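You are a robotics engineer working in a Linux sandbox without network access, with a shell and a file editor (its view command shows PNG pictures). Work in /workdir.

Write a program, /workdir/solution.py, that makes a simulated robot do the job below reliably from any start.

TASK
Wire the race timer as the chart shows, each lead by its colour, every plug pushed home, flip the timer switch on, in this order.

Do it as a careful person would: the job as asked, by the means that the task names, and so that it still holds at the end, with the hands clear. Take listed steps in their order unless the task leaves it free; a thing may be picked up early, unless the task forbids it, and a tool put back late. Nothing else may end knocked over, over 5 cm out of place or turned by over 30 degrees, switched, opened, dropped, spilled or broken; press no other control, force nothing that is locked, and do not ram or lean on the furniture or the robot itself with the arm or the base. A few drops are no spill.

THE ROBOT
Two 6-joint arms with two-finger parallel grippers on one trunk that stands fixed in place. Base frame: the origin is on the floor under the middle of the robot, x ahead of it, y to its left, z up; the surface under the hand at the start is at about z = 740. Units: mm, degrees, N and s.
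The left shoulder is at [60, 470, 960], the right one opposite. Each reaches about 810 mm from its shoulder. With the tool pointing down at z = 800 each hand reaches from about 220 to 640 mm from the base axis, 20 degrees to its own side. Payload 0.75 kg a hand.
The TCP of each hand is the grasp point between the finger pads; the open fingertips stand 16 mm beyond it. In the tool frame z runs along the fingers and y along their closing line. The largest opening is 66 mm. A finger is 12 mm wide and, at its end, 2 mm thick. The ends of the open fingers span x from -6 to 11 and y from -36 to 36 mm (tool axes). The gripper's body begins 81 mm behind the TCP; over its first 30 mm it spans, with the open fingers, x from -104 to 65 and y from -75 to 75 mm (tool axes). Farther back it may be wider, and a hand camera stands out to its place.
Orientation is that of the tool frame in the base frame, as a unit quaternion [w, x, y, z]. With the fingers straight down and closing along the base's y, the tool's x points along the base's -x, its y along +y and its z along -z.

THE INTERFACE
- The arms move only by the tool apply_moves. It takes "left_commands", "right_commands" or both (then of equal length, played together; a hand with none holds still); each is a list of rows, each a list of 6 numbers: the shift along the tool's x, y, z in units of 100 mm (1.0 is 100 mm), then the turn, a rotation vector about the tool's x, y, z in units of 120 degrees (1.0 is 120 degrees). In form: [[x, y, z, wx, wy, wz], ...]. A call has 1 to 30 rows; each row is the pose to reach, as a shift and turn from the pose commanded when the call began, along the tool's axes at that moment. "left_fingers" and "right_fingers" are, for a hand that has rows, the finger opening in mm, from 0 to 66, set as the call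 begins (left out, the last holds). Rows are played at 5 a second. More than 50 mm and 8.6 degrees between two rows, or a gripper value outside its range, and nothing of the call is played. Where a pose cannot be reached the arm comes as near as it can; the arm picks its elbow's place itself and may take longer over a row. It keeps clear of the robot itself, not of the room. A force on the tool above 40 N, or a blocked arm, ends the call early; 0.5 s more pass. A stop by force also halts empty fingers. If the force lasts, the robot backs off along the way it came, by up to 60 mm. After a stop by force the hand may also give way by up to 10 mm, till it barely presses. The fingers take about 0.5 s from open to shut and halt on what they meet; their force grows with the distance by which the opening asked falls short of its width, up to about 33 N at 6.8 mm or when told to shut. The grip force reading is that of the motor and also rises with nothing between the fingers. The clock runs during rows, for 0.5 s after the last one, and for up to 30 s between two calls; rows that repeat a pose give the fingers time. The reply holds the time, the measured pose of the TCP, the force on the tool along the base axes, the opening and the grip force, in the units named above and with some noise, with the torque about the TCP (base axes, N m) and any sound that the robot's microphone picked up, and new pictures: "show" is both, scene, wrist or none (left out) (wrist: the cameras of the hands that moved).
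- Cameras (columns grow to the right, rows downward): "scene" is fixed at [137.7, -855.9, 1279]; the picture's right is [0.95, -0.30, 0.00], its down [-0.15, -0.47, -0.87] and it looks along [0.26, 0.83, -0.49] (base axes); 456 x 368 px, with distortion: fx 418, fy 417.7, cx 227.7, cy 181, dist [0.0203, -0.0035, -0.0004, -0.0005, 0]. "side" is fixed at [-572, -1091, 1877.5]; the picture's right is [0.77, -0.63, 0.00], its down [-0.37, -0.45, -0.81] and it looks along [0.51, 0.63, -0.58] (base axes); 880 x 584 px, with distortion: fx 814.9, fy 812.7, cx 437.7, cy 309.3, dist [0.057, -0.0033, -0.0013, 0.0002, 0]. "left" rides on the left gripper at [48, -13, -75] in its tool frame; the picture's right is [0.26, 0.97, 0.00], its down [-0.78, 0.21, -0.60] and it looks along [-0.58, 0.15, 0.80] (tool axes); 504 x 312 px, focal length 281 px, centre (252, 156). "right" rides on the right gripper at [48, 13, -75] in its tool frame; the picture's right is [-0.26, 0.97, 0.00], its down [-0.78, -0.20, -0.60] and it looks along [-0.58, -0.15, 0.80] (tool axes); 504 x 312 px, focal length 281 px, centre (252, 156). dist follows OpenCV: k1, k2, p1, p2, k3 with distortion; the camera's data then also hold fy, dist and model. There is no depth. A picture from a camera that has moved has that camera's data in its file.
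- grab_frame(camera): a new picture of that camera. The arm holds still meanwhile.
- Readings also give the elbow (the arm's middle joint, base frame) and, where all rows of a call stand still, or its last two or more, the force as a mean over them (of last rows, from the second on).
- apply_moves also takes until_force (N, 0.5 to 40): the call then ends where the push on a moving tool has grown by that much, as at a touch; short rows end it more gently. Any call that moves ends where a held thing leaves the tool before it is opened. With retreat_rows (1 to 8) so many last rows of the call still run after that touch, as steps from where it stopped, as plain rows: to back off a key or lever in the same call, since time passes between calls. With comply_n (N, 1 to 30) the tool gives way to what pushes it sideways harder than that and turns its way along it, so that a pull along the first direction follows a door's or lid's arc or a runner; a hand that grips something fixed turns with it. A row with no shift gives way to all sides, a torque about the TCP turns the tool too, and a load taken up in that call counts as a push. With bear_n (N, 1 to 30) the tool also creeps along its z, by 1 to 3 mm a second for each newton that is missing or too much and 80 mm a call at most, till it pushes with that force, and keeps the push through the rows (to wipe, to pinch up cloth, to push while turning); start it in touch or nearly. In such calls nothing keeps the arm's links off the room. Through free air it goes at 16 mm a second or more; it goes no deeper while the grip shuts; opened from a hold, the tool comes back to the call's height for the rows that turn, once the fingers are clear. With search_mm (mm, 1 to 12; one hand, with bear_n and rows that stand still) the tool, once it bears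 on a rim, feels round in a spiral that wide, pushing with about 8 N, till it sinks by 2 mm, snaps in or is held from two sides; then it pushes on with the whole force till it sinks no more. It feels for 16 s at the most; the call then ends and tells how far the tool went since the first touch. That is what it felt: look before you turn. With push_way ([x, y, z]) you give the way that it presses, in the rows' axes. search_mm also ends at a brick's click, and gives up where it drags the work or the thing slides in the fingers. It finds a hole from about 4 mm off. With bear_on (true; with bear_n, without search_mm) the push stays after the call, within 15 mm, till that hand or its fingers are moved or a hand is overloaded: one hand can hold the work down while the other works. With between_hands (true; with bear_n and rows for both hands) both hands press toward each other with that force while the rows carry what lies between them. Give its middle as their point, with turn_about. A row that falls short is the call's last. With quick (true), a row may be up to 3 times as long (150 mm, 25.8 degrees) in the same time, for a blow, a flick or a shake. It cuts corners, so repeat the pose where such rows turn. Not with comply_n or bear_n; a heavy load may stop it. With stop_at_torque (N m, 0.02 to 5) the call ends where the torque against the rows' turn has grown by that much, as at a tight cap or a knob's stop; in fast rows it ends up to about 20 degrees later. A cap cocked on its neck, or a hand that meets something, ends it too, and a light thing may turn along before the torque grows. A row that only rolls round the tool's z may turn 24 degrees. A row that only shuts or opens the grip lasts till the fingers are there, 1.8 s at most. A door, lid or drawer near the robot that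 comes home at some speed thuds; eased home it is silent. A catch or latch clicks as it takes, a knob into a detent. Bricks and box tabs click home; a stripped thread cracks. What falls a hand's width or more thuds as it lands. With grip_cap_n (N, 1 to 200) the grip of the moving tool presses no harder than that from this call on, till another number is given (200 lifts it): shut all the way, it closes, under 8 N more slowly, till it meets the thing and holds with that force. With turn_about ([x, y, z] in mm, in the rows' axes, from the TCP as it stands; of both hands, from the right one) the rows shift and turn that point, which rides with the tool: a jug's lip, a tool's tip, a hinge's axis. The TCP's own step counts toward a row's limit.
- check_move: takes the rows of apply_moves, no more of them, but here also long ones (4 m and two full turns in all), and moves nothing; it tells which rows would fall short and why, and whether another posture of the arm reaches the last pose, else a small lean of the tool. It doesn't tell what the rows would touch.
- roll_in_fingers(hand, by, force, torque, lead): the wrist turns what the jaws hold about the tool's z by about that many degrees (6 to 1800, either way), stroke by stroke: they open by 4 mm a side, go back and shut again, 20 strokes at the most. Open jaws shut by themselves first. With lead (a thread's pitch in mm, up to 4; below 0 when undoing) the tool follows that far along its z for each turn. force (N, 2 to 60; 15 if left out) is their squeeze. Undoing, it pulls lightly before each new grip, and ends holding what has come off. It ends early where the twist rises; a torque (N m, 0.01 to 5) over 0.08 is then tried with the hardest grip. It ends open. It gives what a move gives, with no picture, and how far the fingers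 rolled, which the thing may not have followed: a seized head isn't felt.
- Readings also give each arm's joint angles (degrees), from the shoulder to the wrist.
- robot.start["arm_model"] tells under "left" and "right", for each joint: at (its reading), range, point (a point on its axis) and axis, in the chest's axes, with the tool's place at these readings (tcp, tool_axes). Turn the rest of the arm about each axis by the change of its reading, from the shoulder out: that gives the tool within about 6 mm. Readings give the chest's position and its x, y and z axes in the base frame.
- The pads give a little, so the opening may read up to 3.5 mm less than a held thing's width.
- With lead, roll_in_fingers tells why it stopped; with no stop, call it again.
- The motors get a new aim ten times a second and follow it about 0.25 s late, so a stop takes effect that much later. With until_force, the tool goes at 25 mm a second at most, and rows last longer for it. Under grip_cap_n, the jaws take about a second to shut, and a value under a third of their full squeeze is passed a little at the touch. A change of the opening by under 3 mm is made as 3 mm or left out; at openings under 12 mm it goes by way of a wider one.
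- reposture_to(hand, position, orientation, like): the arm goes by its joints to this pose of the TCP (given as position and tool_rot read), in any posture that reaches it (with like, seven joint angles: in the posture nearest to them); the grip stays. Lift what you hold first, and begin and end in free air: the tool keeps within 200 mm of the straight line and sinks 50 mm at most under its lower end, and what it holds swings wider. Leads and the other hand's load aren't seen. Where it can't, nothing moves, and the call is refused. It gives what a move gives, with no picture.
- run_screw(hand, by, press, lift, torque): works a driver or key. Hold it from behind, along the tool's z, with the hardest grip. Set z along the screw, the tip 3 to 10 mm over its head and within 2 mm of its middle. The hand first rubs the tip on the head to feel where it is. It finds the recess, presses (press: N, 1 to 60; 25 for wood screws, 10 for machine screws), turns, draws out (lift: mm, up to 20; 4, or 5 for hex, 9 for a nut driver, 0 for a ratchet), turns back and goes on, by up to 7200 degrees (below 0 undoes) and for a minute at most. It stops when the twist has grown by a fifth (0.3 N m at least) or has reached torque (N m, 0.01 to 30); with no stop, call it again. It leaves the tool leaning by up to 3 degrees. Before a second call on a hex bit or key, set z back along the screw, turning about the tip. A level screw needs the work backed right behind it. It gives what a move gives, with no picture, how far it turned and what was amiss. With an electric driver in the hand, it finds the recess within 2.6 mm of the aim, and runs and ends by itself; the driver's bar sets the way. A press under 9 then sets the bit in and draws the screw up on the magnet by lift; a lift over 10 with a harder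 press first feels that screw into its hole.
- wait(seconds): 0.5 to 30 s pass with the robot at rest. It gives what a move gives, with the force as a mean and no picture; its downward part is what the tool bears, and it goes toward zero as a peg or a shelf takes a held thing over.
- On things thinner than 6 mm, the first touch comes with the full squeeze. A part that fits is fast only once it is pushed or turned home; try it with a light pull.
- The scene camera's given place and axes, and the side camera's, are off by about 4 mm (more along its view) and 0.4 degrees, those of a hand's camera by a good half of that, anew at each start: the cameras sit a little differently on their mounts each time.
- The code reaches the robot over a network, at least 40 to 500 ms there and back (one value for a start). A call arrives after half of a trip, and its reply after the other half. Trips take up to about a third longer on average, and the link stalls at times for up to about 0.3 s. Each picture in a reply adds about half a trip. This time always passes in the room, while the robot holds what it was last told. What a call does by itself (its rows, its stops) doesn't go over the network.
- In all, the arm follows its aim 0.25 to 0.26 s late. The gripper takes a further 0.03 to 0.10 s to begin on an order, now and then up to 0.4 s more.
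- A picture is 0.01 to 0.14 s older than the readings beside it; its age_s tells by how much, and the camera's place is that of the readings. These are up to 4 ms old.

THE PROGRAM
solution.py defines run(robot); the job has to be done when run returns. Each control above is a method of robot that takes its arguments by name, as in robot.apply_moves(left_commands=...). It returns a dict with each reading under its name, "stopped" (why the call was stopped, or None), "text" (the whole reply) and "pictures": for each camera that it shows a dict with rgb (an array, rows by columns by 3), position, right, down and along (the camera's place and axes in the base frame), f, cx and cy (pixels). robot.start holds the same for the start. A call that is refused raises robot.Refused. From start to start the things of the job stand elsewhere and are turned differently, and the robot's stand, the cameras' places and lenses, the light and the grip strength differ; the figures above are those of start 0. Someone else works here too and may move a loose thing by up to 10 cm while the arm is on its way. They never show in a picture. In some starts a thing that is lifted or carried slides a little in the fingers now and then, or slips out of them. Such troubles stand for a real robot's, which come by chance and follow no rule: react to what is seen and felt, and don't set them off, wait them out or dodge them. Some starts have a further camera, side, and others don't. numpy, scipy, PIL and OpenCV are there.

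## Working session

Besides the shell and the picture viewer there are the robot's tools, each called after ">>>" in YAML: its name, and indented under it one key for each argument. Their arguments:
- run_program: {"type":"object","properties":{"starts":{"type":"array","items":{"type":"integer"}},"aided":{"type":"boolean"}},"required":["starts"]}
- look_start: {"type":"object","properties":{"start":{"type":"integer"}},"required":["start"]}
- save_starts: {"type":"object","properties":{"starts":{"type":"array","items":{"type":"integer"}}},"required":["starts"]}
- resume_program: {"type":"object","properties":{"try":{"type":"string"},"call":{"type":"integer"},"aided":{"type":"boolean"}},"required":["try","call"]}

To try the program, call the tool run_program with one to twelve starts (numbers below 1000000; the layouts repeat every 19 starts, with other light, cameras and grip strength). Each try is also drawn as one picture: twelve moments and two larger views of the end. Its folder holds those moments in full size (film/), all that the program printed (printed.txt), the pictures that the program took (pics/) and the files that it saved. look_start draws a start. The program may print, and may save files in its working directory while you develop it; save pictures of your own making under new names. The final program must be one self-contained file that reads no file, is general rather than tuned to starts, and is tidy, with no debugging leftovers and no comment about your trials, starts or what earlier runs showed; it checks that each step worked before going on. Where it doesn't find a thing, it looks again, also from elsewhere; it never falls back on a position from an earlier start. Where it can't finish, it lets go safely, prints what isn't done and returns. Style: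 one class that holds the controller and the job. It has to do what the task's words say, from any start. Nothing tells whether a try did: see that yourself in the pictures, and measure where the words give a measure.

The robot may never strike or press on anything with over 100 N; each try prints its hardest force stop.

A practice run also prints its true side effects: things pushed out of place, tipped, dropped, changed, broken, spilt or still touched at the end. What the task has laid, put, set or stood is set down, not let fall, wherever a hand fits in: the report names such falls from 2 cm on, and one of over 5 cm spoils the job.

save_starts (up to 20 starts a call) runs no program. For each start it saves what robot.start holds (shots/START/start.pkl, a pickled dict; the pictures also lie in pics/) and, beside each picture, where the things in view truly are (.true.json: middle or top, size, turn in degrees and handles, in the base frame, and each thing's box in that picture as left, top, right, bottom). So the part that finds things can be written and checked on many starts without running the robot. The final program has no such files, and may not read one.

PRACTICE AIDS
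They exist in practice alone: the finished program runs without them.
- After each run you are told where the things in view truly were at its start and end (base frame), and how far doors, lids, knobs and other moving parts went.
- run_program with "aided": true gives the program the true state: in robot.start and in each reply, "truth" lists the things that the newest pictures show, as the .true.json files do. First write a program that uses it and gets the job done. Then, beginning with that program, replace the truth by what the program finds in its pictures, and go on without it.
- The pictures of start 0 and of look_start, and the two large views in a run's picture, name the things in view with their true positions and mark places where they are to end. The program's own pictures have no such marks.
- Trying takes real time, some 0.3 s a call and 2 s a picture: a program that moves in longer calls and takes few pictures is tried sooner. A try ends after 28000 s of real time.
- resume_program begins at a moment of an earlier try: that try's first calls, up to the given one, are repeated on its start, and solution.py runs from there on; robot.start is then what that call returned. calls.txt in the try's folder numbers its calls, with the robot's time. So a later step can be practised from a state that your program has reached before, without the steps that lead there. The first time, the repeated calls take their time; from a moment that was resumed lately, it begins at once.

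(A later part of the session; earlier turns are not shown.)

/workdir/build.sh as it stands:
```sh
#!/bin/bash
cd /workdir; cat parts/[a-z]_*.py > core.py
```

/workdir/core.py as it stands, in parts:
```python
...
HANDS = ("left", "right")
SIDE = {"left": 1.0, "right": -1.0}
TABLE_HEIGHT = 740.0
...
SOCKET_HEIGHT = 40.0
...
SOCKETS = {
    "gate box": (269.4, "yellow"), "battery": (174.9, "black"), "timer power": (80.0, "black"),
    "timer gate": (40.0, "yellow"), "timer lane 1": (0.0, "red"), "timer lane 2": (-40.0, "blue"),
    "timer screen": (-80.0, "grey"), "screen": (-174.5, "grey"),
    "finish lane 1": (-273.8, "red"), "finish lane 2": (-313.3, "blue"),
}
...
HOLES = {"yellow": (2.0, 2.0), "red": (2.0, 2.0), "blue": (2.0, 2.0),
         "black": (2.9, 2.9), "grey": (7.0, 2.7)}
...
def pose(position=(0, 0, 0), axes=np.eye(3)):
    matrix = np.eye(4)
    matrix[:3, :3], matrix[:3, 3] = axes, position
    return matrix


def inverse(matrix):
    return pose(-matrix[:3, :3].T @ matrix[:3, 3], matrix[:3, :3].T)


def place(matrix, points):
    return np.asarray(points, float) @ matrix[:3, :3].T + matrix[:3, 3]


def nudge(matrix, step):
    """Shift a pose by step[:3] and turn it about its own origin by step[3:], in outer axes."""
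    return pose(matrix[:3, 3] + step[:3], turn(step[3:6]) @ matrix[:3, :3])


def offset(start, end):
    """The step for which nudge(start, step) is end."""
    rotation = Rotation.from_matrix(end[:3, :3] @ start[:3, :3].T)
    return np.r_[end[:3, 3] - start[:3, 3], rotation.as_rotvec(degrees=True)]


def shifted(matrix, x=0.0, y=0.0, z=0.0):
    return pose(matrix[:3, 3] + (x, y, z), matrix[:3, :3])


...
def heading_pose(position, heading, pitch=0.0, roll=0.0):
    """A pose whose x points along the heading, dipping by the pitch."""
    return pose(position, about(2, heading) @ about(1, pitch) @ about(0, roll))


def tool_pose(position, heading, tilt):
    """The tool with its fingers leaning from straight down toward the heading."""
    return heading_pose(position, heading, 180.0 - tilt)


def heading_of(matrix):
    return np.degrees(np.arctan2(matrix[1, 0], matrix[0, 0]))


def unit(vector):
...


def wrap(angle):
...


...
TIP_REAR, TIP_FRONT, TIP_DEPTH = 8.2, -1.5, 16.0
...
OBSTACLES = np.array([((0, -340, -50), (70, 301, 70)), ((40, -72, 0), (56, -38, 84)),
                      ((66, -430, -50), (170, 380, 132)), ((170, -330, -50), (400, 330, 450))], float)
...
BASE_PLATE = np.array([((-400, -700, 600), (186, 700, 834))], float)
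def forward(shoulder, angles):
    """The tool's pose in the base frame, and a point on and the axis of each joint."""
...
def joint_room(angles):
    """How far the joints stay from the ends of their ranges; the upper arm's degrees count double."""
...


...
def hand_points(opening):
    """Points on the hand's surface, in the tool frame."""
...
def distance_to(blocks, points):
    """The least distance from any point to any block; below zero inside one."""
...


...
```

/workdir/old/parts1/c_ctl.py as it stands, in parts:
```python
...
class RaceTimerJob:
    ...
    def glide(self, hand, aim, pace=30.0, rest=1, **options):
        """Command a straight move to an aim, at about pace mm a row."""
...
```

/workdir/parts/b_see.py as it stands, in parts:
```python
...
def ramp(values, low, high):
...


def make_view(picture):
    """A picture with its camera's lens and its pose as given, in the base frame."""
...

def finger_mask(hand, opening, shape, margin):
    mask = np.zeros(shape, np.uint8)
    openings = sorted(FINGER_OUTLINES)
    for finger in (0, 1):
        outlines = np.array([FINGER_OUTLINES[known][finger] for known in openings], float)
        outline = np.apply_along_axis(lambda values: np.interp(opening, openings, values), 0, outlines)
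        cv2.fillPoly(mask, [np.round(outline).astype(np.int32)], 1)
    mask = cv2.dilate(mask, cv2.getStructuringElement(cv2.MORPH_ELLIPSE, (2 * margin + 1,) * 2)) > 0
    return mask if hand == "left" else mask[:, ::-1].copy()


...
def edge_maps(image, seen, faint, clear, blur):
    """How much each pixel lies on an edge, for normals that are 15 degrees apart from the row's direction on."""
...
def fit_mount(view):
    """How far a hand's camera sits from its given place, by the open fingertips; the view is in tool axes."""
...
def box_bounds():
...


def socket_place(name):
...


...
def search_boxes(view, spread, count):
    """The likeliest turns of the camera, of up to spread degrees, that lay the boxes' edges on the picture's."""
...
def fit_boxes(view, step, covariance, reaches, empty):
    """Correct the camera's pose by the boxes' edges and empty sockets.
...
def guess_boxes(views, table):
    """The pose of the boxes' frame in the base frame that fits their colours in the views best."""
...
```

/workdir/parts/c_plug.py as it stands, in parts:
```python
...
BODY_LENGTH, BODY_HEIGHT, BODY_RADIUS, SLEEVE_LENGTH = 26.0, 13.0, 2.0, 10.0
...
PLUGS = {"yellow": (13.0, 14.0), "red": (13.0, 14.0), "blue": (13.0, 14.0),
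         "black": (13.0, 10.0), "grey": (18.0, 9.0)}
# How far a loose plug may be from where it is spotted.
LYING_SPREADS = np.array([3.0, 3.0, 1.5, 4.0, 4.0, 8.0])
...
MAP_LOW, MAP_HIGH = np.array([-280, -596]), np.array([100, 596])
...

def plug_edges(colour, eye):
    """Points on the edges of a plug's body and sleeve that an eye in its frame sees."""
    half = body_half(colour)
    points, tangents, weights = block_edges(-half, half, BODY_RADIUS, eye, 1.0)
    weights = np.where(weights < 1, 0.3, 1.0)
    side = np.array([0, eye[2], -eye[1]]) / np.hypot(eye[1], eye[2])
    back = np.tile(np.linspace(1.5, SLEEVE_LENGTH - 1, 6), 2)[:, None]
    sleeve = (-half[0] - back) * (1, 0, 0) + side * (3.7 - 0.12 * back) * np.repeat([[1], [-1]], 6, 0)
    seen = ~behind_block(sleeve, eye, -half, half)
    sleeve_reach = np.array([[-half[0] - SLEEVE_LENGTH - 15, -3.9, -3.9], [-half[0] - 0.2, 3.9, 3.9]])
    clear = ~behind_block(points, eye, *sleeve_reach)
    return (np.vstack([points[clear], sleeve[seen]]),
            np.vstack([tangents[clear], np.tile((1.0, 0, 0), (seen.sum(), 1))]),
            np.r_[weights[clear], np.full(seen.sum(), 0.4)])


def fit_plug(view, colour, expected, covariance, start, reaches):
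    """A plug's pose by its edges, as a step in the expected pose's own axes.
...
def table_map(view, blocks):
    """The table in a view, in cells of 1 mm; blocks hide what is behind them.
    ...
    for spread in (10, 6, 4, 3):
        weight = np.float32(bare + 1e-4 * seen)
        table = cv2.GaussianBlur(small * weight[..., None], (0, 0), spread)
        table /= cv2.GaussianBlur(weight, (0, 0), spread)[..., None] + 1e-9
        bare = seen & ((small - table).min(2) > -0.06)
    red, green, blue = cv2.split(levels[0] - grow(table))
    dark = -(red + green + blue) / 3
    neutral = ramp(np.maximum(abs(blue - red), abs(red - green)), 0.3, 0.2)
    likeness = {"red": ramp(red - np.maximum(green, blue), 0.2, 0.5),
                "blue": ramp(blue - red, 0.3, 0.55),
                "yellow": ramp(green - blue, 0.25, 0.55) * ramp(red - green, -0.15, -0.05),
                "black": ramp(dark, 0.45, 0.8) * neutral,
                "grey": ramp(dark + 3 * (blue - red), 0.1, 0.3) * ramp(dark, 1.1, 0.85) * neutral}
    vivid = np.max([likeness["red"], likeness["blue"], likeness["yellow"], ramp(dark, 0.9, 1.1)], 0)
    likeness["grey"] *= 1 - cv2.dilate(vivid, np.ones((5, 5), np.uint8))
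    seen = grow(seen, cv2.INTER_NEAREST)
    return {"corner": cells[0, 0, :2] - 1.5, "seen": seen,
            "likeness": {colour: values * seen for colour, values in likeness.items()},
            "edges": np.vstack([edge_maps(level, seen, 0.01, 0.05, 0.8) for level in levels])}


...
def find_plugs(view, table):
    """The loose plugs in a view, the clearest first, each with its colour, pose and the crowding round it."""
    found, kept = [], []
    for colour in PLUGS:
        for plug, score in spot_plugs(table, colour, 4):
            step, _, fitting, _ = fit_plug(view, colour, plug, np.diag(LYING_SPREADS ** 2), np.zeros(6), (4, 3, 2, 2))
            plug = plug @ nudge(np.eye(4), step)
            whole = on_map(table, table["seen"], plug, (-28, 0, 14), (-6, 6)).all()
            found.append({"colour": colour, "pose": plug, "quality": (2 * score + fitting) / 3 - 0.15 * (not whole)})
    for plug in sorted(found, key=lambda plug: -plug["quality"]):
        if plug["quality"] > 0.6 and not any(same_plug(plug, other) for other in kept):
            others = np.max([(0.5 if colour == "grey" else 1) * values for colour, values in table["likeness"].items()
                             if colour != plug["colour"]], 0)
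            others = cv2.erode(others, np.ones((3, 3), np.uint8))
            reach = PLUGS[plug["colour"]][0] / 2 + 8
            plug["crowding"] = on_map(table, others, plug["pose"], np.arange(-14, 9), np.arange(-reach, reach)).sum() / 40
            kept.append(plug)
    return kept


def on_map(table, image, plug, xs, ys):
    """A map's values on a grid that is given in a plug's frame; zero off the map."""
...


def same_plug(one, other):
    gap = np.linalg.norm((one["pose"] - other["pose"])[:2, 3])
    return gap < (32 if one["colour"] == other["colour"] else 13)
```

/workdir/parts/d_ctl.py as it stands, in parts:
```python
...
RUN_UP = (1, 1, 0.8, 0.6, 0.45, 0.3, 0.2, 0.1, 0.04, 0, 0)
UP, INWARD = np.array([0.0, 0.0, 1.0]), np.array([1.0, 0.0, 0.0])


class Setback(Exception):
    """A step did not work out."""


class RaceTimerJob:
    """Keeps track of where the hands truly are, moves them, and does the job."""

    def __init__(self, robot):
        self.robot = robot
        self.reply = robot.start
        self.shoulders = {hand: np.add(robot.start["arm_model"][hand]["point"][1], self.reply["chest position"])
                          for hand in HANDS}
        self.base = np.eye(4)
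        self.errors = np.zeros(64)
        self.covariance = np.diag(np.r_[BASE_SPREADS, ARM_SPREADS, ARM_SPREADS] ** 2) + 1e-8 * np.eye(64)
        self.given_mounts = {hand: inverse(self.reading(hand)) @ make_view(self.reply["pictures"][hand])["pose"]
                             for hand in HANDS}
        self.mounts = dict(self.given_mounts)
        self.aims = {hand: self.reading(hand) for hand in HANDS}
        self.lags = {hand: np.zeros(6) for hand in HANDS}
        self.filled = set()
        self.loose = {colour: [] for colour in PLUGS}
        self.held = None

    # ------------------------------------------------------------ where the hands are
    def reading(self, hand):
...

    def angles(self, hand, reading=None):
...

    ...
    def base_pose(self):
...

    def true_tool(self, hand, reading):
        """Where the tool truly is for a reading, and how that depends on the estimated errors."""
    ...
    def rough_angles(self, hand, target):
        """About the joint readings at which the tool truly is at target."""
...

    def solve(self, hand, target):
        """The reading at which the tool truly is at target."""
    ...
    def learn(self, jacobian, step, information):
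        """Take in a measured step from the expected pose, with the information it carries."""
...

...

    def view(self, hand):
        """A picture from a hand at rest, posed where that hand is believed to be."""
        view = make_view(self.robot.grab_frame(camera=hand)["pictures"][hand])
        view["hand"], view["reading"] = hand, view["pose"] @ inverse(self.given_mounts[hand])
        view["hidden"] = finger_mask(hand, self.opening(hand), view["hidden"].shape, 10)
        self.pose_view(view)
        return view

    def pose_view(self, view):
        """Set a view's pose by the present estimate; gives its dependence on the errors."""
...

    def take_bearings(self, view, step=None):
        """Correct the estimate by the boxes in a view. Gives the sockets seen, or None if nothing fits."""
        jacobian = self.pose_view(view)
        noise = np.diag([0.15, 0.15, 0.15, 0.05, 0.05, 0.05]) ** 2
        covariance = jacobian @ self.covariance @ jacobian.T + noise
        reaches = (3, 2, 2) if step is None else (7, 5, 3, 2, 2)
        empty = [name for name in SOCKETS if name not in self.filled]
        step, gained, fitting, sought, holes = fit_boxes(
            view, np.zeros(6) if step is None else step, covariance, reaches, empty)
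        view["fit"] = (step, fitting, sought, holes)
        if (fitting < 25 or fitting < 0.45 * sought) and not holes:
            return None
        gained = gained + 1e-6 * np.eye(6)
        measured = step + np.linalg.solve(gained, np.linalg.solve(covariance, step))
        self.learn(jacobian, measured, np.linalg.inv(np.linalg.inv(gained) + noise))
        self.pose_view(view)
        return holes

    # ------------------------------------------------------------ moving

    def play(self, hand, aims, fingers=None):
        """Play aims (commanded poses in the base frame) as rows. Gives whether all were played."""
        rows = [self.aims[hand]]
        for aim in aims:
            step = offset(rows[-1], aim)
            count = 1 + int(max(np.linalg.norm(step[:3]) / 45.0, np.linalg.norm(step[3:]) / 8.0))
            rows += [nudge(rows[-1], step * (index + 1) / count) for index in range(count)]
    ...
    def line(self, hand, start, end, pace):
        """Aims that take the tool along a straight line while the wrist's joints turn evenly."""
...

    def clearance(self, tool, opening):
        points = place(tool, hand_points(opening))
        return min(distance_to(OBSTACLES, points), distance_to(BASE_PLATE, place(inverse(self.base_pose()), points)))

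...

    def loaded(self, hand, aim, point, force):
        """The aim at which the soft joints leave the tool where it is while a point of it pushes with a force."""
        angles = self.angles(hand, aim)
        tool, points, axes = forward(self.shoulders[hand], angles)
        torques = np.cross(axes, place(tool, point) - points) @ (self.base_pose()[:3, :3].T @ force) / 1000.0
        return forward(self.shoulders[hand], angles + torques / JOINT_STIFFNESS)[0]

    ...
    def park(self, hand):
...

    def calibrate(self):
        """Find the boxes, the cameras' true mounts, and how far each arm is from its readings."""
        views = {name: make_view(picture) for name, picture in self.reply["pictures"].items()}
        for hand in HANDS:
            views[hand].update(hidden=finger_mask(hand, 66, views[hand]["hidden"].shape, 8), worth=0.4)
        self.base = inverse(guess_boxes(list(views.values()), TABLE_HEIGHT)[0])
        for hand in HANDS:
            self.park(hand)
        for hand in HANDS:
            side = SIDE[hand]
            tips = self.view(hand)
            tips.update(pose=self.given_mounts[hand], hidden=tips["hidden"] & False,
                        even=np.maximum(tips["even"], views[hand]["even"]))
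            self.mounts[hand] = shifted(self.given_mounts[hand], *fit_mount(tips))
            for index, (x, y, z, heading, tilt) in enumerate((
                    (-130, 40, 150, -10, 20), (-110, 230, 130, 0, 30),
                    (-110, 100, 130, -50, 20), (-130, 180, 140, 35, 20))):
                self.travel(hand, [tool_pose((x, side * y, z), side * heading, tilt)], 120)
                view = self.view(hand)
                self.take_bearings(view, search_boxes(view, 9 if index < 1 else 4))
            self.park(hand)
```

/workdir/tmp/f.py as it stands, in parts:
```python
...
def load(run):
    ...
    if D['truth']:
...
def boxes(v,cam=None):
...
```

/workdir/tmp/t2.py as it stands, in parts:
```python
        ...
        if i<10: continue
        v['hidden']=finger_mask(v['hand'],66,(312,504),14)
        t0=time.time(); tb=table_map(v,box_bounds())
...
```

View /workdir/tmp/z.png

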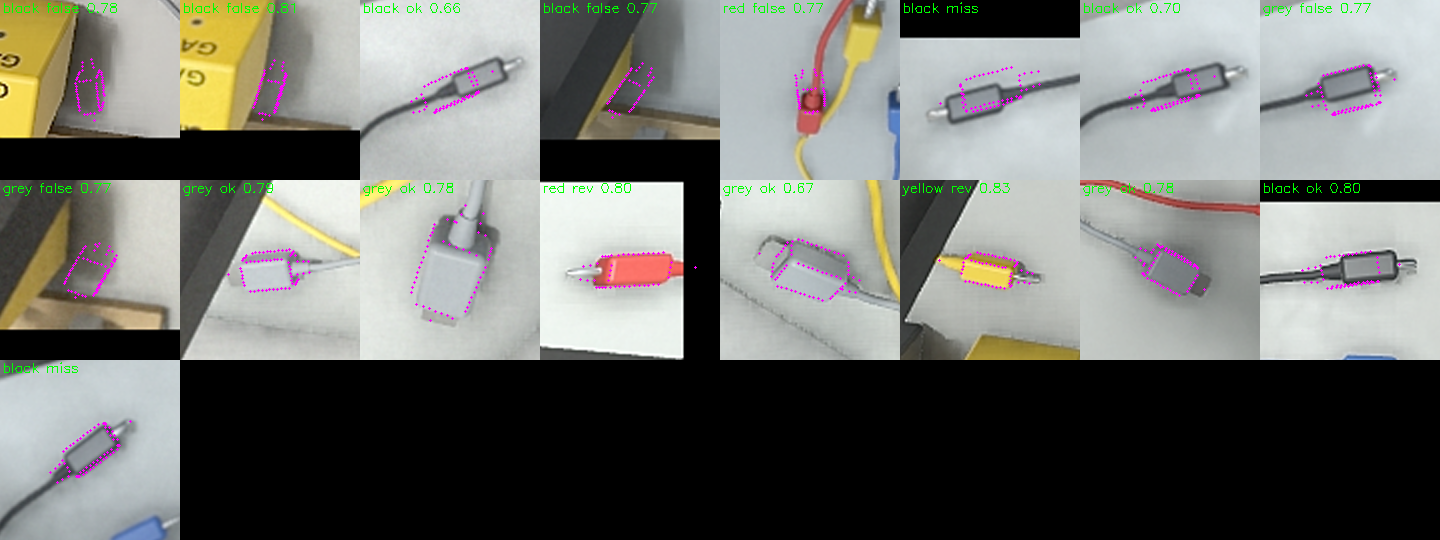

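```bash
cd /workdir; python3 - <<'E'
p='/workdir/parts/c_plug.py'; s=open(p).read()
s=s.replace('''    likeness["grey"] *= 1 - cv2.dilate(vivid, np.ones((5, 5), np.uint8))
''','''    rimmed = cv2.morphologyEx(likeness["black"], cv2.MORPH_CLOSE, cv2.getStructuringElement(cv2.MORPH_ELLIPSE, (13, 13)))
    likeness["black"] = rimmed * ramp(dark, 0.05, 0.2)
    likeness["grey"] *= 1 - cv2.dilate(vivid, np.ones((5, 5), np.uint8))
''')
s=s.replace("edge_maps(level, seen, 0.01, 0.05, 0.8) for level in levels]","edge_maps(level - cv2.GaussianBlur(level, (0, 0), 4), seen, 0.008, 0.04, 0.8)\n                                for level in levels]")
s=s.replace('''            whole = on_map(table, table["seen"], plug, (-28, 0, 14), (-6, 6)).all()
            found.append({"colour": colour, "pose": plug, "quality": (2 * score + fitting) / 3 - 0.15 * (not whole)})''','''            found.append({"colour": colour, "pose": plug,
                          "quality": (2 * score + fitting) / 3 - 0.15 * (not wholly_seen(table, plug))})''')
a=s.index('            others = np.max('); b=s.index('            kept.append(plug)')
s=s[:a]+'''            others = np.max([values for colour, values in table["likeness"].items()
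                             if colour not in (plug["colour"], "grey")], 0)
            reach = PLUGS[plug["colour"]][0] / 2 + 8
            plug["crowding"] = on_map(table, others, plug["pose"], np.arange(-14, 9), np.arange(-reach, reach)).sum() / 40
'''+s[b:]
s=s.replace('''def same_plug''','''def wholly_seen(table, plug):
    return on_map(table, table["seen"], plug, (-28, 0, 22), (-6, 6)).all()


def same_plug''')
s=s.replace('''# How far a loose''','''# How far apart a lead's plugs are when its cord is drawn straight.
LENGTHS = {"yellow": 410.0, "red": 440.0, "blue": 440.0, "black": 285.0, "grey": 285.0}
# How far a loose''')
open(p,'w').write(s)

p='/workdir/parts/b_see.py'; s=open(p).read()
s=s.replace('def finger_mask(hand, opening, shape, margin):\n    mask = np.zeros(shape, np.uint8)','''def finger_mask(hand, opening, shape, margin, shift=np.zeros(3)):
    """The pixels that the fingers hide from a camera that sits off its place by shift, in its own axes."""
    mask, shift = np.zeros(shape, np.uint8), shift * (SIDE[hand], 1, 1)''')
s=s.replace('''        cv2.fillPoly(mask''','''        depth = np.interp(outline[:, 1:], (100, 312), (95, 50))
        outline += ((outline - (252, 156)) * shift[2] - 281 * shift[:2]) / depth
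        cv2.fillPoly(mask''')
open(p,'w').write(s)

p='/workdir/parts/d_ctl.py'; s=open(p).read()
s=s.replace('''class Setback(Exception):
    """A step did not work out."""


''','').replace('Setback(','RuntimeError(')
s=s.replace('''UP, INWARD''','''# How far each joint moves in a run-up at the least, so that its friction is overcome.
LEAST_RUN = np.array([1.6, 1.5, 2.0, 1.5, 1.5, 0.0])
UP, INWARD''')
s=s.replace('''        self.lags = {hand: np.zeros(6) for hand in HANDS}
        self.filled = set()
        self.loose = {colour: [] for colour in PLUGS}
        self.held = None
''','''        self.runs = {}
        self.hand = "left"
        self.filled = set()
        self.loose = []
        self.cords = {colour: np.zeros(MAP_HIGH - MAP_LOW, np.float32) for colour in PLUGS}
        self.whereabouts = {colour: np.zeros(2) for colour in PLUGS}
        self.failures = []
        self.held = None
        self.grip = np.eye(4)
''')
s=s.replace('''        view["hidden"] = finger_mask(hand, self.opening(hand), view["hidden"].shape, 10)
''','''        shift = (inverse(self.given_mounts[hand]) @ self.mounts[hand])[:3, 3]
        view["hidden"] = finger_mask(hand, self.opening(hand), view["hidden"].shape, margin, shift)
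''').replace("def view(self, hand):","def view(self, hand, margin=10):")
a=s.index('    def take_bearings'); b=s.index('    # ------------------------------------------------------------ moving')
s=s[:a]+'''    def take_bearings(self, view, guesses=None, least_holes=0):
        """Correct the estimate by the boxes in a view. Gives the sockets seen, or None if nothing fits."""
        jacobian = self.pose_view(view)
        noise = np.diag([0.15, 0.15, 0.15, 0.05, 0.05, 0.05]) ** 2
        covariance = jacobian @ self.covariance @ jacobian.T + noise
        reaches = (7, 5, 3, 2, 2) if guesses else (5, 3, 2, 2)
        empty = [name for name in SOCKETS if name not in self.filled]
        fits = [fit_boxes(view, guess, covariance, reaches, empty) for guess in guesses or [np.zeros(6)]]
        step, gained, fitting, sought, holes = max(fits, key=lambda fit: fit[2] + 30 * len(fit[4]))
        view["fit"] = (step, fitting, sought, holes)
        if len(holes) < least_holes or (fitting < max(25, 0.5 * sought) and not holes):
            return None
        gained = gained + 1e-6 * np.eye(6)
        measured = step + np.linalg.solve(gained, np.linalg.solve(covariance, step))
        self.learn(jacobian, measured, np.linalg.inv(np.linalg.inv(gained) + noise))
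        self.pose_view(view)
        return holes

'''+s[b:]
a=s.index('    def clearance'); b=s.index('    def loaded')
s=s[:a]+'''    def glide(self, hand, aim, pace, fingers=None):
        return self.play(hand, self.line(hand, self.aims[hand], aim, pace) + [aim], fingers)

    def plugged_blocks(self):
        return [socket_place(name) + np.array([(-38, -9, -8), (0, 9, 8)]) for name in self.filled]

    def clearance(self, tool, opening):
        points = place(tool, hand_points(opening))
        return min(distance_to(np.array(list(OBSTACLES) + self.plugged_blocks()), points),
                   distance_to(BASE_PLATE, place(inverse(self.base_pose()), points)))

    def travel(self, hand, stops, height, pace=35.0, fingers=None):
        """Take the tool through true poses, between them at no less than a height and clear of the boxes."""
        opening = max(self.opening(hand), fingers or 0)
        stops = [self.tool(hand)] + list(stops)
        room = min(12.0, min(self.clearance(stop, opening) for stop in stops) - 3.0)
        for level in height + np.arange(0, 200, 20):
            raised = [shifted(stop, z=max(0, level - stop[2, 3])) for stop in stops]
            aims = [self.aims[hand]]
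            for stop in raised[bool(stops[0][2, 3] > level - 8):] + stops[-1:] * bool(stops[-1][2, 3] < level):
                aims += self.line(hand, aims[-1], shifted(self.solve(hand, stop), z=SAG), pace)
            if all(self.clearance(self.true_tool(hand, aim)[0], opening) > room for aim in aims[2:]):
                break
        if not self.play(hand, aims[1:] + aims[-1:], fingers):
            raise RuntimeError("the %s arm was stopped on its way" % hand)

    def run_up(self, hand, target, way, length, fingers=None, free=True):
        """Come to a true pose along a way on which the joints' friction lags alike each time.

        A run-up through free air measures that lag; the next ones along the same way allow for it.
        """
        shoulder, back = self.shoulders[hand], -length * (self.base_pose()[:3, :3].T @ way)
        signs, lag = self.runs.get((hand, tuple(way)), (None, np.zeros(6)))
        goal = self.angles(hand, self.solve(hand, target)) + lag
        aim = forward(shoulder, goal)[0]
        path = np.array([self.angles(hand, shifted(aim, *(back * share))) for share in RUN_UP])
        if free:
            signs = np.where(path[0] - goal < -0.05, -1, 1)
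        path += np.outer(ramp(np.array(RUN_UP), 0.3, 1), signs * np.maximum(0, LEAST_RUN - signs * (path[0] - goal)))
        aims = [forward(shoulder, angles)[0] for angles in path]
        if not self.play(hand, self.line(hand, self.aims[hand], aims[0], 15.0) + aims, fingers):
            raise RuntimeError("the %s arm was stopped near its goal" % hand)
        if free:
            self.runs[hand, tuple(way)] = signs, np.clip(goal - self.angles(hand), -3, 3)

    def holding_aim(self, hand, way):
        """The aim that keeps the tool where it is, with the lag of a run-up."""
        return forward(self.shoulders[hand], self.angles(hand) + self.runs[hand, tuple(way)][1])[0]

'''+s[b:]
s=s.replace("UP, INWARD =","# How far the tool comes to rest below its aim, roughly.\nSAG = 4.0\nUP, INWARD =")
a=s.index('    def calibrate')
s=s[:a]+'''    def use(self, hand):
        """Let a hand have the table to itself."""
        if hand != self.hand:
            self.park(self.hand)
        self.hand = hand

    def calibrate(self):
        """Find the boxes, the cameras' true mounts, and how far each arm is from its readings."""
        views = {name: make_view(picture) for name, picture in self.reply["pictures"].items()}
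        for hand in HANDS:
            views[hand].update(hidden=finger_mask(hand, 66, views[hand]["hidden"].shape, 8), worth=0.4)
        self.base = inverse(guess_boxes(list(views.values()), TABLE_HEIGHT)[0])
        for hand in HANDS:
            self.park(hand)
            tips = self.view(hand)
            tips.update(pose=self.given_mounts[hand], hidden=tips["hidden"] & False,
                        even=np.maximum(tips["even"], views[hand]["even"]))
            self.mounts[hand] = shifted(self.given_mounts[hand], *fit_mount(tips))
        for hand in HANDS:
            self.use(hand)
            fitted = 0
            for x, y, z, heading, tilt in BEARING_STATIONS:
                self.travel(hand, [tool_pose((x, SIDE[hand] * y, z), SIDE[hand] * heading, tilt)], 120)
                view = self.view(hand)
                guesses = search_boxes(view, 5, 2) if fitted else search_boxes(view, 14, 5)
                fitted += self.take_bearings(view, guesses, 1 if fitted else 2) is not None
                if fitted == 4:
                    break
            if fitted < 2:
                raise RuntimeError("the %s hand's camera did not find the boxes" % hand)
            self.survey(hand)
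'''
s=s.replace("class RaceTimerJob:",'''class RaceTimerJob:''').replace('''INWARD = np.array([0.0, 0.0, 1.0]), np.array([1.0, 0.0, 0.0])
''','''INWARD = np.array([0.0, 0.0, 1.0]), np.array([1.0, 0.0, 0.0])
# From where the left hand looks at the boxes, as x, y, z, heading and tilt; the right does so in mirror image.
BEARING_STATIONS = ((-130, 40, 150, -10, 20), (-110, 100, 130, -50, 20), (-110, 230, 130, 0, 30),
                    (-130, 180, 140, 35, 20), (-170, 80, 140, -10, 20), (-150, 10, 120, -15, 25),
                    (-160, 150, 150, -30, 15), (-140, 250, 130, -20, 25))
# From where it looks down at the table, as y.
TABLE_STATIONS = (470, 350, 230, 110, 0)
# The tilts of the fingers on a plug, and the height of a plug's middle while it is carried.
TILTS = (8, 15, 22, 30, 37)
CARRY_HEIGHT = 45.0
# The line along which leads are drawn, clear of the loops of those that are plugged in.
LANE = -200.0
SURE = 0.8
''')
open(p,'w').write(s)

p='/workdir/parts/c_plug.py'; s=open(p).read()
s=s.replace('''def plug_edges''','''def tip_of(colour):
    return np.array([BODY_LENGTH / 2 + PLUGS[colour][1], 0, 0])


def lying(plug):
    """A plug's pose without its pitch and roll."""
    return heading_pose(plug[:3, 3], heading_of(plug))


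def hold_pose(tilt, lean=0):
    """The tool in the frame of a plug that it holds, the fingertips level with the plug's underside."""
    tool = tool_pose((0, 0, 0), 0, tilt)
    corner = (0.15 * tilt - 6.7, 0, -BODY_HEIGHT / 2) - place(tool, (TIP_REAR, 0, TIP_DEPTH))
    return heading_pose((0, 0, 10 * abs(math.sin(math.radians(lean)))), 0, 0, lean) @ shifted(tool, *corner)


def plug_at(colour, tip, roll=0):
    """The pose of a plug that points into the boxes, by the place of its tip."""
    return heading_pose(tip - tip_of(colour), 0, 0, roll)


def dragged(trailing, path, length):
    """Where the far plug of a lead comes to lie while the near one goes along a path."""
    for start, end in zip(path, path[1:]):
        for point in np.linspace(start, end, 12):
            if np.linalg.norm(trailing - point) > length:
                trailing = point + length * unit(trailing - point)
    return trailing


def plug_edges''')
open(p,'w').write(s)
E
cat > parts/e_job.py <<'E'

    # ------------------------------------------------------------ looking for plugs

    def look(self, hand):
        """Note the loose plugs and cords that a hand's camera shows. Gives the view and these plugs."""
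        view = self.view(hand, 12)
        self.take_bearings(view)
        table = table_map(view, box_bounds() + self.plugged_blocks())
        if table is None:
            return view, []
        plugs = find_plugs(view, table)
        known = [old for old in self.loose if not wholly_seen(table, old["pose"])] + plugs
        self.loose = []
        for plug in sorted(known, key=lambda plug: -plug["quality"]):
            if not any(same_plug(plug, other) for other in self.loose):
                self.loose.append(plug)
        first = np.round(table["corner"] - MAP_LOW).astype(int)
        window = tuple(map(slice, first, first + table["seen"].shape))
        for colour, likeness in table["likeness"].items():
            self.cords[colour][window] = np.where(table["seen"], likeness, self.cords[colour][window])
        return view, plugs

    def look_down(self, hand, x, y, heading=0):
        self.use(hand)
        self.travel(hand, [heading_pose((x, y, 205), heading) @ tool_pose((-70, 0, 0), 0, -20)], 150, fingers=66)
        self.look(hand)

    def survey(self, hand):
        for y in TABLE_STATIONS:
            self.look_down(hand, -120, SIDE[hand] * y)

    def empty_sockets(self, colour):
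        """The empty sockets of a lead, the outer one first."""
        names = [name for name in SOCKETS if SOCKETS[name][1] == colour and name not in self.filled]
        return sorted(names, key=lambda name: -abs(SOCKETS[name][0]))

    def loose_plugs(self, colour, quality):
        """The plugs of a lead that are believed to lie on the table."""
        anchors = [socket_place(name) for name in self.filled if SOCKETS[name][1] == colour]
        plugs = []
        for plug in self.loose:
            if plug["colour"] == colour and plug["quality"] >= quality and len(anchors) < 2:
                if all(np.linalg.norm(plug["pose"][:3, 3] - anchor) < LENGTHS[colour] + 40 for anchor in anchors):
                    plugs.append(plug)
                    anchors.append(plug["pose"][:3, 3])
        return plugs

    def find(self, colour):
        """Look for a loose plug of a lead: where it should be, then along the table, then from other angles."""
        x, y = self.whereabouts[colour]
        places = sorted((side * station for side in SIDE.values() for station in TABLE_STATIONS),
                        key=lambda station: abs(station - y))
        looks = [(np.clip(x + 30, -140, -90), np.clip(y, -480, 480), 0, SURE)]
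        looks += [(-120, station, 0, SURE) for station in sorted(set(places), key=places.index)]
        looks += [(-90, station + 50, 30 * np.sign(-station - 1), 0.7) for station in sorted(set(places), key=places.index)]
        for x, y, heading, quality in looks:
            if self.loose_plugs(colour, quality):
                break
            middle = place(inverse(self.base_pose()), (x, y, 0))[1]
            self.look_down(self.hand if SIDE[self.hand] * middle > -60 else HANDS[int(middle < 0)], x, y, heading)
        if not self.loose_plugs(colour, 0.6):
            raise RuntimeError("no loose %s plug is in sight" % colour)
        return self.loose_plugs(colour, SURE) or self.loose_plugs(colour, 0.6)

    # ------------------------------------------------------------ planning

    def strain(self, hand, tool, opening):
        """How awkward a pose of the tool is: zero if at ease, above 10 if out of the question."""
        room = joint_room(self.rough_angles(hand, tool))
        if room < 5:
            return 20.0 - room
        clearance = self.clearance(tool, opening)
        return (max(0, 25 - room) / 10) ** 2 + (max(0, 12 - clearance) / 4) ** 2 + 10 * (clearance < 2)

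    def grips(self, hand, plug):
        """For each tilt, the cost of taking a plug with a hand, and the best lean for it."""
        return {tilt: min((self.strain(hand, lying(plug) @ hold_pose(tilt, lean), 30) + 0.12 * abs(lean), lean)
                          for lean in (0, -10, 10)) for tilt in TILTS}

    def pushes(self, hand, socket):
        """For each tilt, the cost of pushing a plug into a socket with a hand, and the best roll for it."""
        colour = SOCKETS[socket][1]
        home = socket_place(socket) + PLUGS[colour][1] * INWARD
        rolls = (0,) if colour == "grey" else (0, -15 * SIDE[hand], -30 * SIDE[hand])
        return {tilt: min((self.strain(hand, plug_at(colour, home, roll) @ hold_pose(tilt), 13)
                           + ((tilt - 22) / 14) ** 2 + 0.1 * abs(roll), roll) for roll in rolls) for tilt in TILTS}

    def direct_cost(self, plug, pushes):
        """The least cost of taking a plug and pushing it in, given each hand's costs of pushing."""
        return min(cost + pushes[hand][tilt][0] for hand in HANDS for tilt, (cost, _) in self.grips(hand, plug).items())

    def best_move(self, plugs):
        """The cheapest way on with a lead: one of its plugs into a socket, or to a handier place."""
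        colour = plugs[0]["colour"]
        sockets, moves = self.empty_sockets(colour), []
        for hand in HANDS:
            pushes = {socket: self.pushes(hand, socket) for socket in sockets}
            for plug in plugs:
                place_cost = min(plug["crowding"], 3) + abs(plug["pose"][1, 3] - SOCKETS[sockets[0]][0]) / 150
                for tilt, (cost, lean) in self.grips(hand, plug["pose"]).items():
                    move = {"plug": plug, "hand": hand, "tilt": tilt, "lean": lean, "socket": None}
                    cost += place_cost + sum(
                        1 + (failed["hand"] == hand) + (failed["tilt"] == tilt)
                        for failed in self.failures if same_plug(failed["plug"], plug))
                    moves.append(dict(move, cost=cost + 4.5 + abs(tilt - 15) / 20))
                    for rank, socket in enumerate(sockets):
                        push_cost, roll = pushes[socket][tilt]
                        moves.append(dict(move, cost=cost + push_cost + 4 * rank, socket=socket, roll=roll))
        return min(moves, key=lambda move: move["cost"])

    def next_lead(self):
        """The lead to go on with: one that is begun, or one that is free and whose loop will cover no other plug."""
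        def cost(colour):
            failures = sum(failed["plug"]["colour"] == colour for failed in self.failures)
            plugs = self.loose_plugs(colour, SURE)
            if colour == self.lead or len(self.empty_sockets(colour)) == 1:
                return 2.0 * failures - 3
            low, high = sorted(y for y, wanted in SOCKETS.values() if wanted == colour)
            covered = [plug for other in waiting if other != colour for plug in self.loose_plugs(other, SURE)
                       if low - 25 < plug["pose"][1, 3] < high + 25 and plug["pose"][0, 3] > 20 - LENGTHS[colour] / 2]
            crowding = min(self.best_move(plugs)["plug"]["crowding"], 3) if plugs else 2
            return 2.0 * failures + len(covered) + crowding + LENGTHS[colour] / 400

        waiting = [colour for colour in PLUGS if self.empty_sockets(colour)]
        return min(waiting, key=cost) if waiting else None

    # ------------------------------------------------------------ taking and putting down

    def measure(self, view, colour, plug, spreads, reaches):
        step, _, fitting, _ = fit_plug(view, colour, plug, np.diag(np.square(spreads)), np.zeros(6), reaches)
        return plug @ nudge(np.eye(4), step), fitting

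    def measure_grip(self, view):
        """Find how the plug sits in the fingers."""
        bare = dict(view, hidden=np.zeros_like(view["hidden"]))
        plug, fitting = self.measure(bare, self.held, view["tool"] @ self.grip, (4, 1, 3, 0.5, 3, 0.5), (9, 7, 5, 3, 2, 2))
        view["held"] = (plug, fitting)
        if fitting > 0.4:
            step = offset(np.eye(4), inverse(view["tool"] @ self.grip) @ plug)
            self.grip = self.grip @ nudge(np.eye(4), step * (1, 0, 1, 0, 1, 0))

    def pick(self, move):
        """Take a plug off the table by the sides of its body."""
        hand, colour, hold = move["hand"], move["plug"]["colour"], hold_pose(move["tilt"], move["lean"])
        plug, width = lying(move["plug"]["pose"]), PLUGS[colour][0]
        self.use(hand)
        above = min((plug @ shifted(hold, x=-back, z=rise) for back, rise in ((40, 80), (20, 80), (0, 70), (20, 110))),
                    key=lambda tool: round(self.strain(hand, tool, 66) / 3))
        self.travel(hand, [above], 100, fingers=66)
        view, plugs = self.look(hand)
        near = [seen for seen in plugs if same_plug(seen, move["plug"]) and seen["colour"] == colour
                and abs(wrap(heading_of(seen["pose"]) - heading_of(plug))) < 30]
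        if not near:
            raise RuntimeError("the %s plug is not where it was seen" % colour)
        plug = self.measure(view, colour, near[0]["pose"], (4, 4, 4, 4, 4, 5), (5, 3, 2, 2))[0]
        self.run_up(hand, shifted(lying(plug) @ hold, z=20), -UP, 40, fingers=width + 17)
        view = self.view(hand, 3)
        closer, fitting = self.measure(view, colour, plug, (4, 4, 3, 3, 3, 3), (9, 7, 5, 3, 2, 2))
        view["held"] = (closer, fitting)
        plug = closer if fitting > 0.5 else plug
        self.run_up(hand, shifted(lying(plug) @ hold, z=-2.5), -UP, 40, fingers=width + 11, free=False)
        self.grip = inverse(hold_pose(move["tilt"]))
        self.play(hand, [self.aims[hand]] * 4, fingers=0)
        if abs(self.opening(hand) - (width - 1.2)) > 1.8:
            raise RuntimeError("the fingers shut to %.1f mm on the %s plug" % (self.opening(hand), colour))
        self.held = colour
        self.loose = [other for other in self.loose if other["colour"] != colour]
        self.whereabouts[colour] = plug[:2, 3]
        if not self.glide(hand, shifted(self.aims[hand], z=CARRY_HEIGHT - 8), 12):
            raise RuntimeError("the %s plug was lost while it was lifted" % colour)
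        self.measure_grip(self.view(hand))

    def carry(self, hand, plugs):
        """Take the held plug through poses."""
        tools = [plug @ inverse(self.grip) for plug in plugs]
        self.travel(hand, tools, min(tool[2, 3] for tool in tools), 22)

    def held_plug(self, hand):
        return self.tool(hand) @ self.grip

    def way_out(self, hand):
        """The held plug's pose once it is drawn back from the boxes."""
        plug = lying(self.held_plug(hand))
        return shifted(plug, x=min(0, -95 - plug[0, 3]), z=CARRY_HEIGHT - plug[2, 3])

    def put_down(self, hand, plug):
        colour, tool = self.held, plug @ inverse(self.grip)
        self.run_up(hand, shifted(tool, z=-2.5), -UP, 35, free=False)
        self.held = None
        self.play(hand, [self.aims[hand]] * 3, fingers=PLUGS[colour][0] + 13)
        self.glide(hand, shifted(self.aims[hand], z=70), 15)
        self.loose.append({"colour": colour, "pose": plug, "quality": SURE, "crowding": 0.0})
        self.whereabouts[colour] = plug[:2, 3]

    def clutter(self, plug, colour):
        """How much of other leads lies round a place."""
        table = {"corner": MAP_LOW}
        return sum(on_map(table, cords, plug, np.arange(-30, 31, 2), np.arange(-24, 25, 2)).sum() * (0.3 if other == "grey" else 1)
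                   for other, cords in self.cords.items() if other != colour) / 25

    def shift_plug(self, hand, trailing):
        """Lay the held plug down where it is easily taken for its socket."""
        colour, start = self.held, self.way_out(hand)
        sockets = self.empty_sockets(colour)
        pushes = {other: self.pushes(other, sockets[0]) for other in HANDS}
        places = []
        for x in (LANE - 25, LANE, LANE + 35, LANE + 70):
            for y in np.arange(-240.0, 241.0, 40.0):
                away = np.degrees(np.arctan2(y - trailing[1], x - trailing[0]))
                taut = len(sockets) == 1 and np.hypot(x - trailing[0], y - trailing[1]) > LENGTHS[colour] - 50
                for swing in () if taut else (-30, 0, 30):
                    plug = heading_pose((x, y, BODY_HEIGHT / 2), away + swing)
                    cost = self.strain(hand, plug @ inverse(self.grip), 26) + self.clutter(plug, colour)
                    places.append((cost + abs(swing) / 60 + abs(x - LANE) / 100, plug))
        places = sorted(places, key=lambda entry: entry[0])[:60]
        plug = min(places, key=lambda entry: entry[0] + self.direct_cost(entry[1], pushes)
                   + abs(entry[1][1, 3] - start[1, 3]) / 500)[1]
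        self.carry(hand, [start, shifted(plug, z=CARRY_HEIGHT - plug[2, 3])])
        self.put_down(hand, plug)
        self.trailing[colour] = dragged(trailing, [start[:2, 3], plug[:2, 3]], LENGTHS[colour])

    def draw_lead(self, hand, socket, trailing):
        """Poses for the held plug that draw the lead's other plug to where it is easily taken for its socket."""
        colour, start = self.held, self.way_out(hand)
        other = next(name for name in self.empty_sockets(colour) if name != socket)
        pushes = {either: self.pushes(either, other) for either in HANDS}
        side, end = np.sign(SOCKETS[socket][0] - trailing[1]), np.array([-95.0, SOCKETS[socket][0]])
        ways = []
        for y in np.arange(0, 330, 40) * side + end[1]:
            turning = min((heading_pose((LANE, y, CARRY_HEIGHT), side * heading) for heading in (75, 45, 15)),
                          key=lambda plug: round(self.strain(hand, plug @ inverse(self.grip), 13)))
            entry = start[:2, 3] + (LANE - start[0, 3], side * min(abs(LANE - start[0, 3]), side * (y - start[1, 3])))
            stops = [pose((*entry, CARRY_HEIGHT), start[:3, :3]), turning]
            path = [start[:2, 3]] + [stop[:2, 3] for stop in stops]
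            rest = dragged(trailing, path, LENGTHS[colour])
            cost = np.mean([min(6, self.direct_cost(heading_pose((rest[0], rest[1] - side * short, BODY_HEIGHT / 2), -90 * side), pushes))
                            for short in (0, 35)])
            cost += sum(self.strain(hand, stop @ inverse(self.grip), 13) for stop in stops[1:]) + abs(y - end[1]) / 300
            if abs(y) < 540 and side * (y - start[1, 3]) > 0:
                ways.append((cost + min(2, self.clutter(heading_pose((*rest, 0), 90), colour)) / 2, stops, rest))
        _, stops, self.whereabouts[colour] = min(ways, key=lambda way: way[0], default=(0, [], trailing))
        return stops

    # ------------------------------------------------------------ plugging in

    def tip(self, hand):
        return place(self.held_plug(hand), tip_of(self.held))

    def bring_tip(self, hand, tip, roll, free):
        self.run_up(hand, plug_at(self.held, tip, roll) @ inverse(self.grip), INWARD, 22, free=free)

    def sight_socket(self, hand, socket):
        """Measure the held plug and its socket in one picture. Gives whether the socket was seen."""
        view = self.view(hand, 1)
        self.measure_grip(view)
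        return socket in (self.take_bearings(view) or ())

    def line_up(self, hand, socket, roll):
        """Bring the plug to rest a little way before its socket."""
        before = socket_place(socket) - 16 * INWARD
        for _ in range(4):
            self.bring_tip(hand, before, roll, True)
            if self.sight_socket(hand, socket) and np.linalg.norm(self.tip(hand) - before) < 4:
                return

    def feel_face(self, hand, socket, roll):
        """Touch the box below the socket: one camera alone does not tell well how far off it is."""
        for depth in (6, 12):
            self.bring_tip(hand, socket_place(socket) + (depth, 0, -5 - HOLES[self.held][1]), roll, False)
            tool, jacobian = self.true_tool(hand, self.reading(hand))
            tip = self.tip(hand)
            if tip[0] < depth - 2.5:
                row = jacobian[0] + np.radians(np.cross(jacobian[3:].T, tip - tool[:3, 3])[:, 0])
                self.felt = tip[0]
                self.learn(row[None], -tip[:1], np.array([[1 / 0.3 ** 2]]))
                self.sight_socket(hand, socket)
                return
        raise RuntimeError("the plug did not touch the box below the %s socket" % socket)

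    def push(self, hand):
        """Push the plug on with a growing force. Gives how deep its pin went, and whether it snapped in."""
        pin = PLUGS[self.held][1]
        start, aim = self.tip(hand)[0], self.holding_aim(hand, INWARD)
        point = place(self.grip, tip_of(self.held))
        snapped = False
        for force in (4, 8, 11, 14, 16, 18, 21, 24, 28, 32):
            advance = max(0, self.tip(hand)[0] - start) * (self.base_pose()[:3, :3].T @ INWARD)
            moved = self.glide(hand, self.loaded(hand, shifted(aim, *advance), point, force * INWARD), 8)
            snapped = any(sound in self.reply["text"] for sound in ("snap", "click"))
            depth = self.tip(hand)[0]
            self.pushed.append((force, depth, snapped))
            if snapped or not moved or (force >= 8 and depth < 2.5) or (force >= 18 and depth > pin + 1):
                break
        self.glide(hand, shifted(self.reading(hand), z=SAG / 2), 14)
        return depth, snapped

    def insert(self, hand, socket, roll):
        """Put the held plug into its socket and push it home."""
        colour, hole = self.held, socket_place(socket)
        self.line_up(hand, socket, roll)
        self.feel_face(hand, socket, roll)
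        for y, z in ((0, 0), (0, 1.2), (0, -1.2), (1.3, 0), (-1.3, 0), (0, 2.4), (0, -2.4)):
            self.bring_tip(hand, hole + (3, y + 0.6 * SIDE[hand], z + 0.2), roll, False)
            self.pushed = [(0, self.tip(hand)[0], False)]
            depth, snapped = self.push(hand)
            if snapped or depth > PLUGS[colour][1] - 1.5:
                self.held = None
                self.play(hand, [self.aims[hand]] * 3, fingers=PLUGS[colour][0] + 12)
                self.glide(hand, shifted(self.aims[hand], x=-20, z=45), 12)
                self.filled.add(socket)
                return
            self.glide(hand, shifted(self.aims[hand], x=-25), 8)
            self.line_up(hand, socket, roll)
        raise RuntimeError("the %s plug did not go into the %s socket" % (colour, socket))

    def advance(self, colour):
        """Make one move with a lead."""
        plugs = self.find(colour)
        move = self.best_move(plugs)
        hand, socket = move["hand"], move["socket"]
        others = [plug["pose"][:2, 3] for plug in plugs if plug is not move["plug"]]
        others += [(-30, SOCKETS[name][0]) for name in self.filled if SOCKETS[name][1] == colour]
        behind = place(move["plug"]["pose"], (-LENGTHS[colour], 0, 0))[:2]
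        trailing = np.array(others[0] if others else self.trailing.get(colour, behind))
        self.failures.append(move)
        self.pick(move)
        if socket is None:
            self.shift_plug(hand, trailing)
        else:
            stops = self.draw_lead(hand, socket, trailing) if len(self.empty_sockets(colour)) == 2 else []
            before = plug_at(colour, socket_place(socket) + (-65, 0, CARRY_HEIGHT - SOCKET_HEIGHT), move["roll"])
            self.carry(hand, [self.way_out(hand)] + stops + [before])
            self.insert(hand, socket, move["roll"])
        self.failures.pop()

    def let_go(self):
        """After a setback, lay down what is held and bring the hand up."""
        hand = self.hand
        self.glide(hand, shifted(self.reading(hand), z=SAG), 14)
        if self.held and self.opening(hand) > 8:
            plug = self.way_out(hand)
            self.carry(hand, [plug])
            self.put_down(hand, shifted(plug, z=BODY_HEIGHT / 2 - CARRY_HEIGHT))
        else:
            if self.held:
                self.whereabouts[self.held] = self.held_plug(hand)[:2, 3]
            self.held = None
            self.play(hand, [self.aims[hand]] * 3, fingers=max(28, self.opening(hand)))
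            self.glide(hand, shifted(self.aims[hand], z=max(0, 90 - self.tool(hand)[2, 3])), 15)

    def wire(self):
        for _ in range(40):
            self.lead = self.next_lead()
            if self.lead is None:
                return
            try:
                self.advance(self.lead)
            except RuntimeError as setback:
                print("Setback:", setback)
                self.let_go()
E
python3 - <<'E'
p='/workdir/parts/d_ctl.py'; s=open(p).read()
s=s.replace("        self.failures = []\n","        self.trailing = {}\n        self.failures = []\n        self.lead = None\n")
open(p,'w').write(s)
E
./build.sh; cd tmp; export OMP_NUM_THREADS=1 OPENBLAS_NUM_THREADS=1; sed -i "s/v\['hidden'\]=finger_mask(v\['hand'\],66,(312,504),14)/v['hidden']=finger_mask(v['hand'],66,(312,504),12,(inverse(D['given'][v['hand']])@D['mounts'][v['hand']])[:3,3])/" t2.py; python3 t2.py; cat > t3.py <<'E'
from f import *
class R: pass
r=R(); r.start=pickle.load(open('../shots/0/start.pkl','rb')); j=RaceTimerJob(r)
for O in ((480,35),(530,-15),(480,-65),(530,-65)):
    j.base=pose((-O[0],-O[1],-740)); print(O)
    for n in SOCKETS:
        o=[]
        for h in HANDS:
            P=j.pushes(h,n); t=min(P,key=lambda t:P[t][0])
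            if P[t][0]<10: o.append(f'{h[0]} {P[t][0]:.1f} t{t} r{P[t][1]:.0f}')
        print('  ',n,o,end=';')
    print()
E
python3 t3.py
```

```text
0.4472704419383296
yellow ok 29 0.90 0.92 0.93 0.94 0.95 0.95 0.95 0.96 0.96 med 0.98 crowd 0.4 0.4 0.5 0.7 0.7 0.8 1.3 1.3 1.6 2.8
yellow rev 2 0.71 0.68 med 0.69 
yellow false 1 0.68 med 0.68 
red ok 28 0.88 0.90 0.94 0.95 0.95 0.96 0.97 0.97 0.97 med 0.99 crowd 0.1 0.2 0.3 0.4 0.8 0.8 1.4 1.5 2.7 3.2
red rev 3 0.67 0.67 0.66 med 0.67 
red false 4 0.78 0.67 0.62 0.61 med 0.65 
blue ok 32 0.83 0.84 0.91 0.93 0.95 0.96 0.96 0.96 0.96 med 0.97 crowd 0.1 0.3 0.3 0.4 1.1 1.1 1.2 1.6 2.3 3.3
blue rev 2 0.67 0.61 med 0.64 
black ok 42 0.80 0.85 0.87 0.93 0.94 0.94 0.95 0.96 0.96 med 0.97 crowd 0.0 0.0 0.0 0.0 0.0 0.0 0.0 0.0 0.0 0.0
black rev 2 0.68 0.62 med 0.65 
black false 26 0.78 0.77 0.77 0.72 0.71 0.71 0.70 0.69 0.68 med 0.64 
grey ok 35 0.70 0.79 0.82 0.84 0.84 0.85 0.86 0.87 0.87 med 0.95 crowd 2.0 2.1 2.6 2.8 3.0 3.3 3.5 3.7 5.1 8.0
grey rev 2 0.68 0.66 med 0.67 
grey false 28 0.77 0.76 0.73 0.71 0.70 0.69 0.69 0.68 0.68 med 0.66 
(480, 35)
   gate box ['l 1.3 t15 r0'];   battery ['l 1.2 t15 r0'];   timer power ['l 1.2 t15 r0', 'r 6.8 t30 r30'];   timer gate ['l 1.2 t15 r0', 'r 4.5 t22 r30'];   timer lane 1 ['l 1.2 t15 r0', 'r 2.8 t15 r15'];   timer lane 2 ['l 1.6 t22 r0', 'r 1.3 t22 r0'];   timer screen ['l 5.8 t37 r0', 'r 1.2 t15 r0'];   screen ['r 1.2 t15 r0'];   finish lane 1 ['r 1.2 t15 r0'];   finish lane 2 ['r 1.2 t15 r0'];
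(530, -15)
   gate box ['l 1.2 t15 r0'];   battery ['l 1.2 t15 r0'];   timer power ['l 1.2 t15 r0', 'r 5.4 t30 r30'];   timer gate ['l 2.1 t30 r0', 'r 3.7 t30 r15'];   timer lane 1 ['l 3.1 t22 r-15', 'r 2.4 t30 r0'];   timer lane 2 ['l 4.7 t22 r-30', 'r 1.3 t22 r0'];   timer screen ['r 1.2 t15 r0'];   screen ['r 1.2 t15 r0'];   finish lane 1 ['r 1.2 t15 r0'];   finish lane 2 ['r 1.2 t15 r0'];
(480, -65)
   gate box ['l 1.2 t15 r0'];   battery ['l 1.2 t15 r0', 'r 6.1 t30 r30'];   timer power ['l 1.3 t15 r0', 'r 2.2 t30 r0'];   timer gate ['l 2.7 t15 r-15', 'r 1.2 t15 r0'];   timer lane 1 ['l 3.9 t30 r-15', 'r 1.2 t15 r0'];   timer lane 2 ['l 5.6 t22 r-30', 'r 1.2 t15 r0'];   timer screen ['r 1.2 t15 r0'];   screen ['r 1.2 t15 r0'];   finish lane 1 ['r 1.5 t15 r0'];   finish lane 2 ['r 1.7 t15 r0'];
(530, -65)
   gate box ['l 1.2 t15 r0'];   battery ['l 1.2 t15 r0'];   timer power ['l 2.4 t30 r0', 'r 3.2 t22 r15'];   timer gate ['l 3.7 t30 r-15', 'r 2.1 t30 r0'];   timer lane 1 ['l 5.4 t30 r-30', 'r 1.2 t15 r0'];   timer lane 2 ['r 1.2 t15 r0'];   timer screen ['r 1.2 t15 r0'];   screen ['r 1.2 t15 r0'];   finish lane 1 ['r 1.2 t15 r0'];   finish lane 2 ['r 1.2 t15 r0'];
```

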